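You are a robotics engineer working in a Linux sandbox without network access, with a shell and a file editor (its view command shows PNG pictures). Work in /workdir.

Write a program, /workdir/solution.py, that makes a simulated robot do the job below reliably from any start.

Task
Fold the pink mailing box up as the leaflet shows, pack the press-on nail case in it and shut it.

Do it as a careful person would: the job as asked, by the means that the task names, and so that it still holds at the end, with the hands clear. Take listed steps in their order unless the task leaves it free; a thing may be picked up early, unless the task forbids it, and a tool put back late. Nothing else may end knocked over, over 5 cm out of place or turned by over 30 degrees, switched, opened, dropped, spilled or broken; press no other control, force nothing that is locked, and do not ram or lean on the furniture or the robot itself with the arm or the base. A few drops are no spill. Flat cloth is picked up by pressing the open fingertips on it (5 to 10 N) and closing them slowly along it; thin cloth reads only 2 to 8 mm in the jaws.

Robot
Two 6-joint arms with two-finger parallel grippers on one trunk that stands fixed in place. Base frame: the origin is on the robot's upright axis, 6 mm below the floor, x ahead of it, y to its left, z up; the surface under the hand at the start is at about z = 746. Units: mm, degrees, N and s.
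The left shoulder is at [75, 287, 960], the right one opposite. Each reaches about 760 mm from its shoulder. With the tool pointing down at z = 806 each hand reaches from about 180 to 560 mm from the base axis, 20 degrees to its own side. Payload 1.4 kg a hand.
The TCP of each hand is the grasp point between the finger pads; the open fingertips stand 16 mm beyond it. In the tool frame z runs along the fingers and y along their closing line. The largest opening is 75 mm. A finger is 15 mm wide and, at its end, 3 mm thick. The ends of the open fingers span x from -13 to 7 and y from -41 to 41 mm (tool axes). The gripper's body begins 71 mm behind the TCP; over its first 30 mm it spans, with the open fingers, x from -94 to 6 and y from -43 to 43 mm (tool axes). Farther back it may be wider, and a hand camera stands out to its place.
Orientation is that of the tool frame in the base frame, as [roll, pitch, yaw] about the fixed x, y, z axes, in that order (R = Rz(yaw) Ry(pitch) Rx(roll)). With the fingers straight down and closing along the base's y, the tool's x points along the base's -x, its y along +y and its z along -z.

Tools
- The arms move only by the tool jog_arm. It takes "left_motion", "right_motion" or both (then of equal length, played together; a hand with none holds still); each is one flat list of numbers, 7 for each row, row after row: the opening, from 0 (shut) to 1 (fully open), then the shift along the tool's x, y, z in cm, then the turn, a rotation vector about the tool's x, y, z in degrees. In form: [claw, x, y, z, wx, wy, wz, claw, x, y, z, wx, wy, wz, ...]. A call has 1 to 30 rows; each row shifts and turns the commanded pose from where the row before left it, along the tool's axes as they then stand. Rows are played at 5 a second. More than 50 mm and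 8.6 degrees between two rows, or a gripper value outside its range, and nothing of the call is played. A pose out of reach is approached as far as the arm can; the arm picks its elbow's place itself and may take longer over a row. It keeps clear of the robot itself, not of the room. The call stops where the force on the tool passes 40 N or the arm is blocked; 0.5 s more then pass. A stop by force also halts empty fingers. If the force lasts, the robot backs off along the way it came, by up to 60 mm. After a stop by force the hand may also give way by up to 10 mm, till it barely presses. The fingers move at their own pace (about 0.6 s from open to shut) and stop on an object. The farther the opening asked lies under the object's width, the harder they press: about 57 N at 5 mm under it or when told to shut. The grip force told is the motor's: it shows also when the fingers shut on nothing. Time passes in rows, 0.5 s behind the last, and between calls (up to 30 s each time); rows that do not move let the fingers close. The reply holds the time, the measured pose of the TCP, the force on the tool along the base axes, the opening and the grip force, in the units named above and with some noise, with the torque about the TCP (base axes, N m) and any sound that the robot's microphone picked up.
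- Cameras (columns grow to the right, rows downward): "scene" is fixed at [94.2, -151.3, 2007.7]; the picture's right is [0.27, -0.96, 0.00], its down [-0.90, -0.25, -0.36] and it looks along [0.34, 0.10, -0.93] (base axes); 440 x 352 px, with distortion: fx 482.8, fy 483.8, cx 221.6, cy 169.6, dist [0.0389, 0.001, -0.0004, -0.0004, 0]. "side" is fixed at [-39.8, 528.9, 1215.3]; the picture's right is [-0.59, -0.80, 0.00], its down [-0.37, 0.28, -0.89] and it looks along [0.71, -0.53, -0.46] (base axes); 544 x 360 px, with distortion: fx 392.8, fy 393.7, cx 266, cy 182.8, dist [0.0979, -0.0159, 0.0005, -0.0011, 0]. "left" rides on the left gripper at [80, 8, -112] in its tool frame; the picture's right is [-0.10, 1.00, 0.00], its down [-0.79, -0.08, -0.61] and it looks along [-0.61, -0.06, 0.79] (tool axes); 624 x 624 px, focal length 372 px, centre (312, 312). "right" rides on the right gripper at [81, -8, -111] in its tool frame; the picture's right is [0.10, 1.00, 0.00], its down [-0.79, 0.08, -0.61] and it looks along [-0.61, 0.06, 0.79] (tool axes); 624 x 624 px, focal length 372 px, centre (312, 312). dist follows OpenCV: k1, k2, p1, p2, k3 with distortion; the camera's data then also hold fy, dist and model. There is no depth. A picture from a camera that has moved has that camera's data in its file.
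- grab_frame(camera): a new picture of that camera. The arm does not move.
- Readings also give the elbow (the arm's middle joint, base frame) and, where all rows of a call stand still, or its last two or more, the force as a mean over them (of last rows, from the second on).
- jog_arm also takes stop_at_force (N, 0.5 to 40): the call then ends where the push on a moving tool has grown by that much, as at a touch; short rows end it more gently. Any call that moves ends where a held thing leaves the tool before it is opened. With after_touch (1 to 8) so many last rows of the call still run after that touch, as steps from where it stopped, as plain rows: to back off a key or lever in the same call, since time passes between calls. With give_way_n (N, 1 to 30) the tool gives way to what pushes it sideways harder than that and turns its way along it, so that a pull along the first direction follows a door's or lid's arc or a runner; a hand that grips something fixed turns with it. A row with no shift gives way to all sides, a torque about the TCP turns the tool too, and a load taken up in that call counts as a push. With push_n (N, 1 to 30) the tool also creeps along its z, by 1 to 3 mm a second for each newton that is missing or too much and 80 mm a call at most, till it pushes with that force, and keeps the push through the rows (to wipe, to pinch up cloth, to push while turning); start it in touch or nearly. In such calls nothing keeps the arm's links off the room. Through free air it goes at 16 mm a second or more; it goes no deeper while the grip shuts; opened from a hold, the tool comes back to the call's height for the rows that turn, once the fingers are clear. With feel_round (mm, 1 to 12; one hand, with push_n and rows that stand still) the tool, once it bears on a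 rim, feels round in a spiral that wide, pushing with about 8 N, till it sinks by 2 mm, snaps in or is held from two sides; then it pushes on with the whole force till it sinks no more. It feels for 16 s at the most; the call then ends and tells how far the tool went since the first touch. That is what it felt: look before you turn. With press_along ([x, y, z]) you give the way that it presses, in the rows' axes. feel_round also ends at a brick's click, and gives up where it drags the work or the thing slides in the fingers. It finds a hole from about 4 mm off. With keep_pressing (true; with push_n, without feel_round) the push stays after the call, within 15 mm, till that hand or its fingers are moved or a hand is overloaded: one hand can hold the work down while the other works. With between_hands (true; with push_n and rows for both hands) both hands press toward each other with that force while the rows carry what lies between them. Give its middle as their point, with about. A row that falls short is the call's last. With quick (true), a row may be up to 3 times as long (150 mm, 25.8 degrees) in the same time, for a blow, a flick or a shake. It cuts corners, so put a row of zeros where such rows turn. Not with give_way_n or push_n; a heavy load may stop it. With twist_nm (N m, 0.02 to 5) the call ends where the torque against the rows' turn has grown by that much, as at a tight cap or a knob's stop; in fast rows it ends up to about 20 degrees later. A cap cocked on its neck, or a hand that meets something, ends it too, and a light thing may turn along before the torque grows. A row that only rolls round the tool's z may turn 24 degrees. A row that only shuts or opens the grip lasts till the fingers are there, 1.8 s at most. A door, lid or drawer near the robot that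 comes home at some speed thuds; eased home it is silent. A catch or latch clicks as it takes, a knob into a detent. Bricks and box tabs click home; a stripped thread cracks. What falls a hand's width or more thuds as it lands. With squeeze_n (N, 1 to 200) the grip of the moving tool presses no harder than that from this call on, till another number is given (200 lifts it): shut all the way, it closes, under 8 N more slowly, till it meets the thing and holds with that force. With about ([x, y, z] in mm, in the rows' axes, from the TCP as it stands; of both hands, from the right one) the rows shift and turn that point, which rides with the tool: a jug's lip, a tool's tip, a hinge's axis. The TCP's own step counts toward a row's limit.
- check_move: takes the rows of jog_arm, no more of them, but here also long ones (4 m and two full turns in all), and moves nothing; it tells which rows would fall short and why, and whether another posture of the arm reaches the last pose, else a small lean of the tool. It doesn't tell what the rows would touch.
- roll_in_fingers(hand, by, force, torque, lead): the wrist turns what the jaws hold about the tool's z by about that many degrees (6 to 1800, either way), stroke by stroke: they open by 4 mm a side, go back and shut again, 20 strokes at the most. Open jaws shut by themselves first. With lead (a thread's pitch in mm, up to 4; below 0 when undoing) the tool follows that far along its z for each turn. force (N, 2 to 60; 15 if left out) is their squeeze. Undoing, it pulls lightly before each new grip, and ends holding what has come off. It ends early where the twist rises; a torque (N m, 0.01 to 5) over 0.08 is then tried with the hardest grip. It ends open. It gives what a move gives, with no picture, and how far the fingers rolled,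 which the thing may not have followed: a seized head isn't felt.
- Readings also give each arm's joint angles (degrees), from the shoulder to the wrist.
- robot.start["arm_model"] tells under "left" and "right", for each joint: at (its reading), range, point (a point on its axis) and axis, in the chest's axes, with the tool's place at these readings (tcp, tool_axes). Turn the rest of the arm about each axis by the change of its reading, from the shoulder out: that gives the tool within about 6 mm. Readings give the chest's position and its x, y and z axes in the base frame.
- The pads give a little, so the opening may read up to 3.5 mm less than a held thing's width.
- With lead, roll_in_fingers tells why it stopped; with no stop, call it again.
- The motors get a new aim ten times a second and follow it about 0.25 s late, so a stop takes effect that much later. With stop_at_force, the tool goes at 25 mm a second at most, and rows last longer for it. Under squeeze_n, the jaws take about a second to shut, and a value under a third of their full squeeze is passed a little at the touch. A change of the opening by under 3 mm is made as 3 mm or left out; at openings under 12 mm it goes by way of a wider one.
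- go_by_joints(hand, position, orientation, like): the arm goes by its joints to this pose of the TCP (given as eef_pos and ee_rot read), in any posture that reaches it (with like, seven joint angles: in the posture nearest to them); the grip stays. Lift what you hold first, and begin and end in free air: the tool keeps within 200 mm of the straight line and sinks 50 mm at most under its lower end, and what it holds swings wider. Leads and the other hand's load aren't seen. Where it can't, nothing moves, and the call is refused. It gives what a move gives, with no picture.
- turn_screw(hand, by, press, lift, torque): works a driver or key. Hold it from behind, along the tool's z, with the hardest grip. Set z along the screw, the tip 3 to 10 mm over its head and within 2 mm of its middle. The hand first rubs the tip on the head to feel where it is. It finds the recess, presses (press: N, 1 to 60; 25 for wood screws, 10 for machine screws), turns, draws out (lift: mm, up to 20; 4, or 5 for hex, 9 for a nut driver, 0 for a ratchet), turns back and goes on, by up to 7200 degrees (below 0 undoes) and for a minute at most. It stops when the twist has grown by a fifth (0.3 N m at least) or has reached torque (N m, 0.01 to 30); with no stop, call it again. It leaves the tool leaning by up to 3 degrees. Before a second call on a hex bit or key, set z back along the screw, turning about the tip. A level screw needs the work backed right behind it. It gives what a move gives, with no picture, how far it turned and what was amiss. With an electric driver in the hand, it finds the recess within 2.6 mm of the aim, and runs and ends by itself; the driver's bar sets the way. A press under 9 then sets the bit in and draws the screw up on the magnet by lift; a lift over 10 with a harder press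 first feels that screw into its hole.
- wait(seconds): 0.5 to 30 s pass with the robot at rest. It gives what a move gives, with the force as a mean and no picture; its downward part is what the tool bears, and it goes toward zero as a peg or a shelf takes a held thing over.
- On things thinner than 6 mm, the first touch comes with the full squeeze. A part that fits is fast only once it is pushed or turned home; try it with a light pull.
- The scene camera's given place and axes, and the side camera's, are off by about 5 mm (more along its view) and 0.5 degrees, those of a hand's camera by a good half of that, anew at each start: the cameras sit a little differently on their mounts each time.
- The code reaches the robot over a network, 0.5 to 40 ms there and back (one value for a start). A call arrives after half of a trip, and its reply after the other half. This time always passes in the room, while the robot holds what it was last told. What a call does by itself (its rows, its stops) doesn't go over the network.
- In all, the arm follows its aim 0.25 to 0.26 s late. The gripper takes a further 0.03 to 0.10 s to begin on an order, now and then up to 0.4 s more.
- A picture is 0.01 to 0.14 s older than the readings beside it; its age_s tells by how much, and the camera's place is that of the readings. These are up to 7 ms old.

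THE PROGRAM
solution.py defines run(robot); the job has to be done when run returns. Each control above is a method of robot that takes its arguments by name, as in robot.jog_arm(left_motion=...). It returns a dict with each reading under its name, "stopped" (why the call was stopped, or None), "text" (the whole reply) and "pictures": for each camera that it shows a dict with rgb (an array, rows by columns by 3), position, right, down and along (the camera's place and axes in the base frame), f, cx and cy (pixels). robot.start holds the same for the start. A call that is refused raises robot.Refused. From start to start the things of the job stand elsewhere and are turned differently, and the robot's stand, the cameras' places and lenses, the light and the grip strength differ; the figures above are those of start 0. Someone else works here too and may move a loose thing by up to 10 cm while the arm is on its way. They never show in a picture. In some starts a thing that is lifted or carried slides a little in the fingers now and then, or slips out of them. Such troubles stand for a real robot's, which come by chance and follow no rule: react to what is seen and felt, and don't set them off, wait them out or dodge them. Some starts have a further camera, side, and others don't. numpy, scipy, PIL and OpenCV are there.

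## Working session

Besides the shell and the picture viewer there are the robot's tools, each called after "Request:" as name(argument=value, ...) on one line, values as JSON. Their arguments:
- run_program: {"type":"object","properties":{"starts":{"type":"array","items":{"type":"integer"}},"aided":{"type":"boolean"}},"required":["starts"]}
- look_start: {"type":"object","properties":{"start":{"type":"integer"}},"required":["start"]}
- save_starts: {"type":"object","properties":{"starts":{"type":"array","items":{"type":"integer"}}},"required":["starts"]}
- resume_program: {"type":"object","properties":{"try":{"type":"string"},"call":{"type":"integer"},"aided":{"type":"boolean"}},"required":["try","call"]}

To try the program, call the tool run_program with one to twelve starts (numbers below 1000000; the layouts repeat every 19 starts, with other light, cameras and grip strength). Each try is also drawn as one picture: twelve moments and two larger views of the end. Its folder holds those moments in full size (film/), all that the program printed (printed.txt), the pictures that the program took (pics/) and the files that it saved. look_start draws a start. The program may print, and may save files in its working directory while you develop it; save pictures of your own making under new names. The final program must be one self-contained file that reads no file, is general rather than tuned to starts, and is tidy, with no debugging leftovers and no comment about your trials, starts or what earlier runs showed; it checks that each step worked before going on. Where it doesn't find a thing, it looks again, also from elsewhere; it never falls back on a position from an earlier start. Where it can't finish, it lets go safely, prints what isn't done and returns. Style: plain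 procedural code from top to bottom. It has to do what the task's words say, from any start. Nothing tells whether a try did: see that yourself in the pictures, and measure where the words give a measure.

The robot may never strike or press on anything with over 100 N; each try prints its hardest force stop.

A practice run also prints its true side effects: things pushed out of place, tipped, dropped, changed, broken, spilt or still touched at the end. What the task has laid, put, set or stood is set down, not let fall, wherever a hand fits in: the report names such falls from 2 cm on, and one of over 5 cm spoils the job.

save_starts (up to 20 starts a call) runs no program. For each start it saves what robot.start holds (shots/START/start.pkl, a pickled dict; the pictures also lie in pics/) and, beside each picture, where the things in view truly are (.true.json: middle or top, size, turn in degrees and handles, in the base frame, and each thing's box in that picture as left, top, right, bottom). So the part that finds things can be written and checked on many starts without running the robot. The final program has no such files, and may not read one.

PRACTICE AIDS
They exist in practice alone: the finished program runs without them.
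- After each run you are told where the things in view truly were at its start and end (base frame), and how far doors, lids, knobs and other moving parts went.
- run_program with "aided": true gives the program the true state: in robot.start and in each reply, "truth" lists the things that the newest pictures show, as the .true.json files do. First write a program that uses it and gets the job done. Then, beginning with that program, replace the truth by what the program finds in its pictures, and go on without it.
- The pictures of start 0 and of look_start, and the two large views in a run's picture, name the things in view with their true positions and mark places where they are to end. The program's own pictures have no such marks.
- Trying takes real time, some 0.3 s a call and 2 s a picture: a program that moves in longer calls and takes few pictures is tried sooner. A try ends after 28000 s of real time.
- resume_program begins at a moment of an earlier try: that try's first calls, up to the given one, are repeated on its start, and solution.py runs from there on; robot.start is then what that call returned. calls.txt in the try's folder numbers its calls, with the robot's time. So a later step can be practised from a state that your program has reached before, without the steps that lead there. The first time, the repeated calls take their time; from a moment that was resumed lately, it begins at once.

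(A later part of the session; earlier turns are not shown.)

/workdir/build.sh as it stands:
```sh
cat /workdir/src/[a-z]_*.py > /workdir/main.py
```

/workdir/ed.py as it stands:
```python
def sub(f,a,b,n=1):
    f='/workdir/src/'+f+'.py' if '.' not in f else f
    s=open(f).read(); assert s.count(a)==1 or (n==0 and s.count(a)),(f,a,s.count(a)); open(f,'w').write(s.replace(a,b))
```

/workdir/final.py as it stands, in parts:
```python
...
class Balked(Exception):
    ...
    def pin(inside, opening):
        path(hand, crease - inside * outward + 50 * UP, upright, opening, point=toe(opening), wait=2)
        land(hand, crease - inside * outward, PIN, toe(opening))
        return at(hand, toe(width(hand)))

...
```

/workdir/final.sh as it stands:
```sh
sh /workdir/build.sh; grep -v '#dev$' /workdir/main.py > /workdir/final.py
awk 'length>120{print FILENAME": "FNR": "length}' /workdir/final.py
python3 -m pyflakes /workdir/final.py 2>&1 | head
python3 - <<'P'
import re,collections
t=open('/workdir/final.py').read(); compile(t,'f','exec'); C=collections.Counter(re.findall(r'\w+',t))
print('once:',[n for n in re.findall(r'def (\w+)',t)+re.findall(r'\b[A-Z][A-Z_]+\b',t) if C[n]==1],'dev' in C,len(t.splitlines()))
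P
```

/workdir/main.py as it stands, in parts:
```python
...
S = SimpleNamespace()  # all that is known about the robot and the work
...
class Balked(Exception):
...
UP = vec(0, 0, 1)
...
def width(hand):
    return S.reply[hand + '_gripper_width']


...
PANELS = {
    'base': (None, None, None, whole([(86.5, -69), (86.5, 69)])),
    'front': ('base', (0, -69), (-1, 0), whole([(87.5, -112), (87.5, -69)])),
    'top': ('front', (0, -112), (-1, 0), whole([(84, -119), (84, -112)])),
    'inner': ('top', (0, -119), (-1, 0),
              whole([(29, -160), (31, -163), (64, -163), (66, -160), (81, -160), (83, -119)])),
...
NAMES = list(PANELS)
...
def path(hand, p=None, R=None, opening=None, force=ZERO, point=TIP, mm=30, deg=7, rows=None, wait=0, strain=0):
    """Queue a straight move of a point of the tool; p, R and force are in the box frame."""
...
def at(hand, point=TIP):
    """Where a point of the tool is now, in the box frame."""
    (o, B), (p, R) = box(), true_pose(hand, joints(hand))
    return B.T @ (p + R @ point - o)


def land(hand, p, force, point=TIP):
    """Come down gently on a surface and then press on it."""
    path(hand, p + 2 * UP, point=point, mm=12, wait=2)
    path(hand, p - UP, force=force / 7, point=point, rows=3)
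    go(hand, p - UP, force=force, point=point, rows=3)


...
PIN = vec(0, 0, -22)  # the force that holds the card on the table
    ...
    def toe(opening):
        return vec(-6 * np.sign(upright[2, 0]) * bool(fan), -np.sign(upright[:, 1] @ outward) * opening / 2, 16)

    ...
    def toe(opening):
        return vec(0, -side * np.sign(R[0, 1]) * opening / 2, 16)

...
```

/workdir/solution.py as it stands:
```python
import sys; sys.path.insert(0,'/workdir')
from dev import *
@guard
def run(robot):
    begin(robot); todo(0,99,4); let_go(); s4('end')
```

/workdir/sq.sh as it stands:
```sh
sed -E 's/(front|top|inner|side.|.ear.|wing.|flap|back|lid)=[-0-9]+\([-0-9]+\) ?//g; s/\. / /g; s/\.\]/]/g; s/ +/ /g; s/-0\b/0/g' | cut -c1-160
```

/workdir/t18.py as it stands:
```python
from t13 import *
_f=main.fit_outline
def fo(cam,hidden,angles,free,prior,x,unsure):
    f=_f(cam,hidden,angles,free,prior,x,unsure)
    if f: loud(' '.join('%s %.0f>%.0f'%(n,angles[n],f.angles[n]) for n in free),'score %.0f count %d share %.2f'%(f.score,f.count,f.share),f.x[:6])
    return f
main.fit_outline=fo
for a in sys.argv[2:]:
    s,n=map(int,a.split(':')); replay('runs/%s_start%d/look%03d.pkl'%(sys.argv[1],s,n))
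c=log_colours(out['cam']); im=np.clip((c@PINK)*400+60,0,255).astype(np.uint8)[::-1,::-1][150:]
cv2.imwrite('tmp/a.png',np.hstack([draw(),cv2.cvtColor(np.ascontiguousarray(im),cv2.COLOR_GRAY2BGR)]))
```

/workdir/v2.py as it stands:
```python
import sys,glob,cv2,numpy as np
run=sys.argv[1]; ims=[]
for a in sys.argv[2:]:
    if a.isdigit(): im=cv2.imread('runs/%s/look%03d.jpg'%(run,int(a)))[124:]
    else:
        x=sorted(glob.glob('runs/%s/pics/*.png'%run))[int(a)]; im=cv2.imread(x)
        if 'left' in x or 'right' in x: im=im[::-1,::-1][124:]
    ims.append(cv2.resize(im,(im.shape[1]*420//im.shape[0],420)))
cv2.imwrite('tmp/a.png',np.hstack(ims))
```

```bash
cd /workdir; cp -r src tmp/src_094; grep -A16 "done the inner" runs/094_start28/dev.txt | cut -c1-110 | sh sq.sh | sed -n '2,16p'; grep -A10 "trouble #" runs/094_start28/dev.txt | cut -c1-110 | sh sq.sh; echo; grep -B1 -A10 "done the right side" runs/094_start30/dev.txt | cut -c1-150 | sh sq.sh; echo; grep "wingL [lr]" runs/094_start37/dev.txt | cut -c1-150 | sh sq.sh
```

```text
 arc w52 F [0 0 0] | 81 9 50 | s 70 74 e 91 93 [407 45 15]
 over 57 w52 F [0 3 -5] | 92 13 59 | s 72 88 e 101 114 [408 45 14]
 over 52 w52 F [ 0 1 -10] | 92 13 68 | s 74 88 e 103 115 [408 45 14]
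 over 48 w52 F [ 0 1 -10] | 92 13 77 | s 77 88 e 104 117 [408 45 14]
 over 46 w52 F [ 0 1 -11] | 92 13 82 | s 79 88 e 105 120 [408 45 14]
 over 44 w52 F [ 0 1 -11] | 92 14 87 | s 82 88 e 105 126 [408 45 14]
 over 42 w52 F [ 0 1 -11] | 92 14 90 | s 82 89 e 104 126 [408 46 14]
 over 40 w52 F [ 0 1 -12] | 92 14 91 | s 83 90 e 104 126 [408 46 14]
 over 40 w52 F [ 0 1 -12] | 92 14 92 | s 83 91 e 103 126 [408 46 14]
 over 39 w52 F [ 0 1 -13] | 92 14 94 | s 84 92 e 102 125 [408 46 14]
 over 38 w52 F [ 0 1 -13] | 92 13 96 | s 84 92 e 101 124 [408 46 14]
 over 37 w52 F [ 0 1 -13] | 92 13 97 | s 84 92 e 101 122 [408 46 14]
 over 36 w53 F [ 0 1 -14] | 91 13 99 | s 84 92 e 100 120 [408 46 14]
Trouble with the front wall: the inner wall does not go over the ears
 trouble #201 [408 46 730 14] est [ 3 -3 1 0] fe
 trouble #201 [408 46 730 14] est [ 3 -3 1 0] fe
 arc w60 F [0 0 0] | 84 3 70 | s 76 78 e 91 93 [407 45 14]
 over 49 w45 F [ 0 0 -3] | 90 6 89 | s 78 92 e 105 93 [407 46 14]
 over 48 w46 F [ 0 1 -10] | 83 6 95 | s 79 92 e 95 93 [407 46 14]
 over 45 w46 F [ 0 1 -10] | 83 6 98 | s 80 92 e 95 93 [407 46 14]
 over 29 w46 F [ 0 1 -11] | 84 10 121 | s 88 92 e 89 93 [407 45 14]
 pinch w14 F [0 0 0] | 91 43 128 | s 90 92 e 90 90 [408 44 15]
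 pinch w9 F [ 0 0 -2] | 91 58 122 | s 90 92 e 90 90 [410 45 14]
 MARK pinched 224
 press [ 67 -60 46] w17 F [ 0 0 -8] | 91 58 121 | s 90 92 e 90 90 [409 45 14]
 press [ 66 -59 44] w17 F [ 0 0 -20] | 91 59 121 | s 90 92 e 90 90 [409 45 14]

 MARK s7 158
 done the right side #158 [409 42 744 15] est [-4 8 -3 0] 
 look 165 l 0.49 82 [-6.4 10.9 0.9 0.1 0.1 0.8]
Trouble with the back ears: the box is not where it was
 trouble #165 [409 42 744 15] est [-5 7 -2 0] 
 look 179 l 0.47 81 [-5 12.6 0.5 0.1 0 0.7]
Trouble with the back ears: the box is not where it was
 trouble #179 [408 42 744 15] est [-4 5 -2 0] 
 look 193 l 0.60 96 [0.2 -2.8 0.4 0.1 0 0.1]
 bearL est 92 true 92 max 172 side 90 w 8
 bearR est 92 true 92 max 172 side 90 w 7
 MARK s8 203

 wingL l fan0 est 0 true 0 
 wingL l fan0 est 0 true 0 [ 8.2 -5.5] 0/42 0/42 L13 0/28 0/28 0/0
 wingL l fan0 est 19 true 19 [ 2.6 -5.8] 0/42 0/42 L9 0/35 0/35 19/34 45/31
 wingL l fan0 est 31 true 30 [ 2.8 -5.5] L2 19/32 19/32 34/32 62/30
 wingL l fan0 est 32 true 30 [ 4.1 -5.4] L0 15/31 15/31 29/31 58/31
 wingL l fan0 est 30 true 30 [ 4 -5.7] L0 15/32 15/31 30/31 58/31
 wingL l fan0 est 26 true 26 [ 6.3 -5.4] L1 8/30 8/30 20/30 48/30
 wingL l fan0 est 28 true 25 [ 6.9 -5.9] L-1 7/31 7/31 20/30 48/30
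 wingL l fan0 est 16 true 14 [ 7.3 -5.7] L1 5/29 4/29 3/8
 wingL l fan0 est 17 true 22 [ 5.4 -5.7] L0 5/31 5/31 20/31 47/30
 wingL l fan0 est 19 true 24 [ 4.7 -5.8] L1 12/32 12/32 28/32 54/31
 wingL l fan0 est 34 true 34 [ 2.6 -5.9] L1 23/31 23/31 39/31 68/29
 wingL l fan0 est 52 true 52 [ 1.4 -6.2] L1 39/28 85/3 100/3
 wingL l fan0 est 98 true 97 57/57 93/41 106/38 112/37 123/34 130/30 145/23 163/17 172/14
```

```bash
cd /workdir && cat > t22.py <<'E'
import re,glob,sys,collections,numpy as np
for run in sys.argv[1:]:
    G=collections.defaultdict(list)
    for d in sorted(glob.glob('runs/%s_start*'%run)):
        N=collections.Counter(); first={}
        for l in open(d+'/dev.txt'):
            m=re.match(r'  (\w+) ([lr]) fan(\S+) est \S+ true \S+ +(\[ *(\S+) +(\S+) *\])?',l)
            if m and len(l)>40:
                N[m[1]]+=1
                if m[4]: first.setdefault(m[1],float(m[5]))
        for k in first: G[k].append('%.0f/%d'%(first[k],N[k]))
    for k in sorted(G): print(run,k,*G[k])
E
python3 t22.py 093 094; python3 v2.py 094_start30 165 179 193
```

```text
093 flap 2/4 -1/3 2/4 5/5 1/3 0/4 0/4 2/3
093 inner 1/3 -1/2 -1/2 -1/2 2/3 1/2 2/2 2/2
093 sideL 5/4 -0/5 4/4 -0/5 2/5 -5/5 2/4 -6/3 -0/5
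093 sideR -6/4 -8/3 -6/5 -4/4 -4/4 -4/4 -6/4 -1/5 -4/4
093 wingL 6/4 5/4 5/4 6/5 4/4 3/4 3/4 5/4
093 wingR -6/4 -4/5 -6/4 -5/4 -4/4 -4/4 -2/5 -5/4
094 flap 3/4 0/3 1/4 1/4 -0/3 -0/3 -2/4 1/5
094 inner 1/2 -3/2 0/2 1/3 -2/2 1/2 -2/2 -1/1
094 sideL -1/4 -1/4 1/6 -4/6 3/5 -0/4 0/4 2/4
094 sideR -1/4 -3/4 -6/4 -4/4 -2/4 -5/4 -5/4 -8/4
094 wingL 3/4 2/4 4/4 2/4 2/4 4/4 3/4 8/13
094 wingR -5/4 -5/5 -5/4 -2/4 -3/4 -7/5 -4/4 -6/4
```

View /workdir/tmp/a.png

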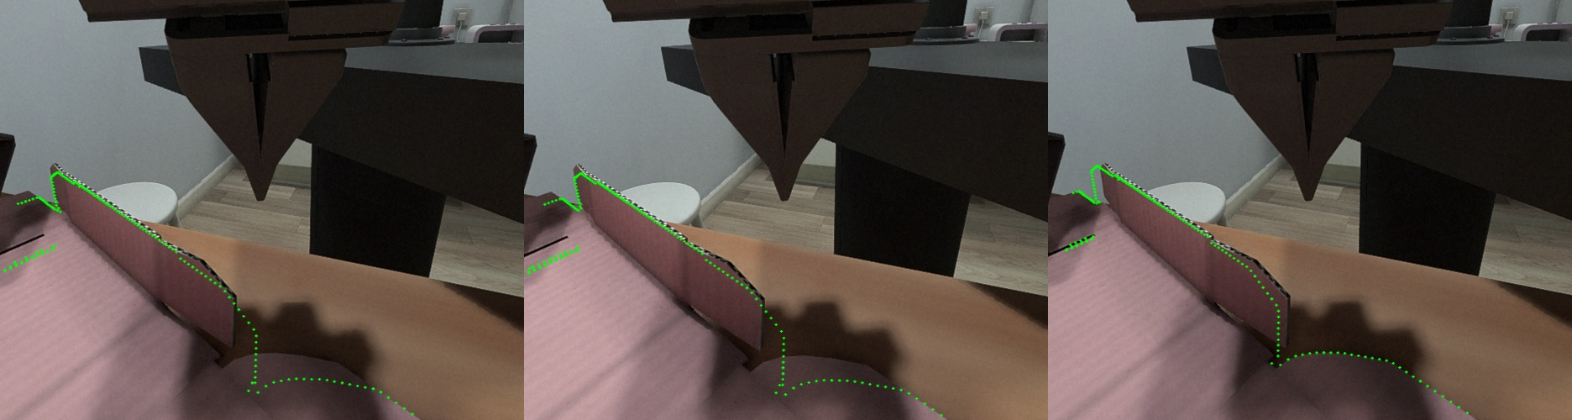

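```bash
cd /workdir && cat > t22.py <<'E'
import re,glob,sys,collections,numpy as np
G=collections.defaultdict(list)
for run in sys.argv[1:]:
    for d in sorted(glob.glob('runs/%s_start*'%run)):
        first={}
        for l in open(d+'/dev.txt'):
            m=re.match(r'  (\w+) ([lr]) fan(\S+) est \S+ true (\S+) +\[ *(\S+) +(\S+) *\].* L\S+ \S+ \S+/(\S+)',l)
            if m: first.setdefault(m[1]+m[2],(float(m[5]),m[7],m[4]))
        for k in first: G[k].append(first[k])
for k in sorted(G): print(k,*['%.0f:%s>%s'%v for v in sorted(G[k])])
E
python3 t22.py 093 094
python3 - <<'E'
from ed import sub
sub('b_see',"""    free = [name for name in NAMES[1:] if name in guesses[0] or abs(S.angle[name]) > 5]
""","""    free = [name for name in NAMES[1:]
            if name in guesses[0] or S.angle[name] > 5 or 'ear' in name and S.angle[PANELS[name][0]] > 55]
""")
E
sh build.sh; python3 t18.py 094 30:165 30:179 30:193;  python3 t18.py 092 7:$(grep -B0 "MARK s8" runs/092_start7/dev.txt | awk '{print $3+7}')
```

```text
flapl -2:38>19 -1:37>19 -0:35>19 -0:34>19 0:35>19 0:35>19 0:35>19 1:35>20 1:36>19 1:33>19 1:34>19 2:33>19 2:33>19 2:32>19 3:32>19 5:30>0
innerr -3:42>18 -2:41>18 -2:42>18 -1:41>17 -1:42>21 -1:41>16 -1:40>18 0:42>18 1:41>18 1:41>17 1:40>15 1:41>18 1:41>16 2:40>18 2:40>18 2:37>0
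sideLl -6:50>19 -5:44>8 -4:48>18 -1:44>18 -1:42>19 -0:43>18 -0:45>16 -0:46>18 -0:42>16 0:44>18 1:43>18 2:42>18 2:44>18 2:42>18 3:42>18 4:42>19 5:41>18
sideRl -8:46>14 -8:49>20 -6:47>19 -6:47>20 -6:47>19 -6:48>19 -5:46>19 -5:46>6 -4:44>18 -4:46>19 -4:47>19 -4:44>19 -4:46>18 -3:42>18 -2:47>18 -1:44>20 -1:46>19
wingLl 2:35>19 2:36>19 2:33>20 3:34>19 3:34>20 3:31>18 3:33>20 4:31>4 4:32>18 4:31>18 5:31>18 5:31>18 5:31>17 6:30>0 6:30>17 8:28>0
wingRl -7:39>11 -6:40>17 -6:39>20 -6:39>9 -5:38>20 -5:39>19 -5:38>20 -5:38>20 -5:38>0 -4:38>9 -4:35>20 -4:37>9 -4:36>20 -3:36>20 -2:36>19 -2:35>20
flap 41>41 sideR 79>79 fearR 0>0 bearR 0>0 sideL 82>83 fearL 0>0 bearL 0>-6 score 85 count 133 share 0.77 [-0.6 -5.9  0.2 -0.  -0.  -0.4]
flap 42>42 sideR 78>78 fearR 0>0 bearR 0>0 sideL 83>83 fearL 0>-5 bearL 0>-6 score 100 count 155 share 0.87 [-0.1 -4.3 -0.6  0.1  0.  -0.5]
flap 42>42 sideR 78>78 fearR 0>0 bearR 0>0 sideL 83>83 fearL 0>-4 bearL 0>-5 score 77 count 132 share 0.79 [-0.9 -3.3 -0.8  0.1  0.1 -0.3]
sideR 84>84 fearR 0>0 bearR 0>0 sideL 83>83 fearL 0>-2 bearL 0>-4 score 68 count 135 share 0.89 [-1.8 -1.6 -0.2  0.   0.  -0.1]
```

```bash
cd /workdir && python3 - <<'E'
from ed import sub
sub('f_fold','''        path(hand, crease - inside * outward + 50 * UP, upright, opening, point=toe(opening), wait=2)
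        land(hand, crease - inside * outward, PIN, toe(opening))
        return at(hand, toe(width(hand)))
''','''        nonlocal drift
        for _ in range(2):
            spot = crease - (inside + drift) * outward
            path(hand, spot + 50 * UP, upright, opening, point=toe(opening), mm=15, wait=2)
            land(hand, spot, PIN, toe(opening))
            miss = (at(hand, toe(opening)) - crease) @ outward + inside
            drift = np.clip(drift + .8 * miss, -10, 10)
            if abs(miss) < 3:
                break
        return at(hand, toe(width(hand)))
''')
sub('f_fold',"    margin = 2\n","    margin, drift = 1, 0\n")
sub('f_fold',"""            margin = np.clip(margin + .6 * (gap - 1 - gripped), -1, 5)
""","""            if angle < 8:
                margin = np.clip(margin + .6 * (gap - gripped - (pinned - crease) @ outward - margin), -2, 6)
""")
sub('f_fold',"np.linspace(10, 14, 12)","np.linspace(10, 18, 22).clip(0, 14.5)")
E
sh final.sh
```

```text
python3.13: No module named pyflakes
once: ['run', 'INTER_LINEAR', 'BORDER_REPLICATE', 'BORDER_CONSTANT'] False 1637
```

```bash
cd /workdir && python3 - <<'E'
from ed import sub
sub('f_fold',"np.clip(margin + .6 * (gap - gripped - (pinned - crease) @ outward - margin), -2, 6)","np.clip(gap - gripped - (pinned - crease) @ outward, -2, 6)")
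sub('f_fold',"pin(margin, gap + 8)","pin(margin, gap + 8 + max(margin, 0))")
E
sh final.sh; cp final.py solution.py; cp final.py tmp/final_095.py; cp -r src tmp/src_095; grep -n "dev\|open(" solution.py | head
```

```text
python3.13: No module named pyflakes
once: ['run', 'INTER_LINEAR', 'BORDER_REPLICATE', 'BORDER_CONSTANT'] False 1637
```

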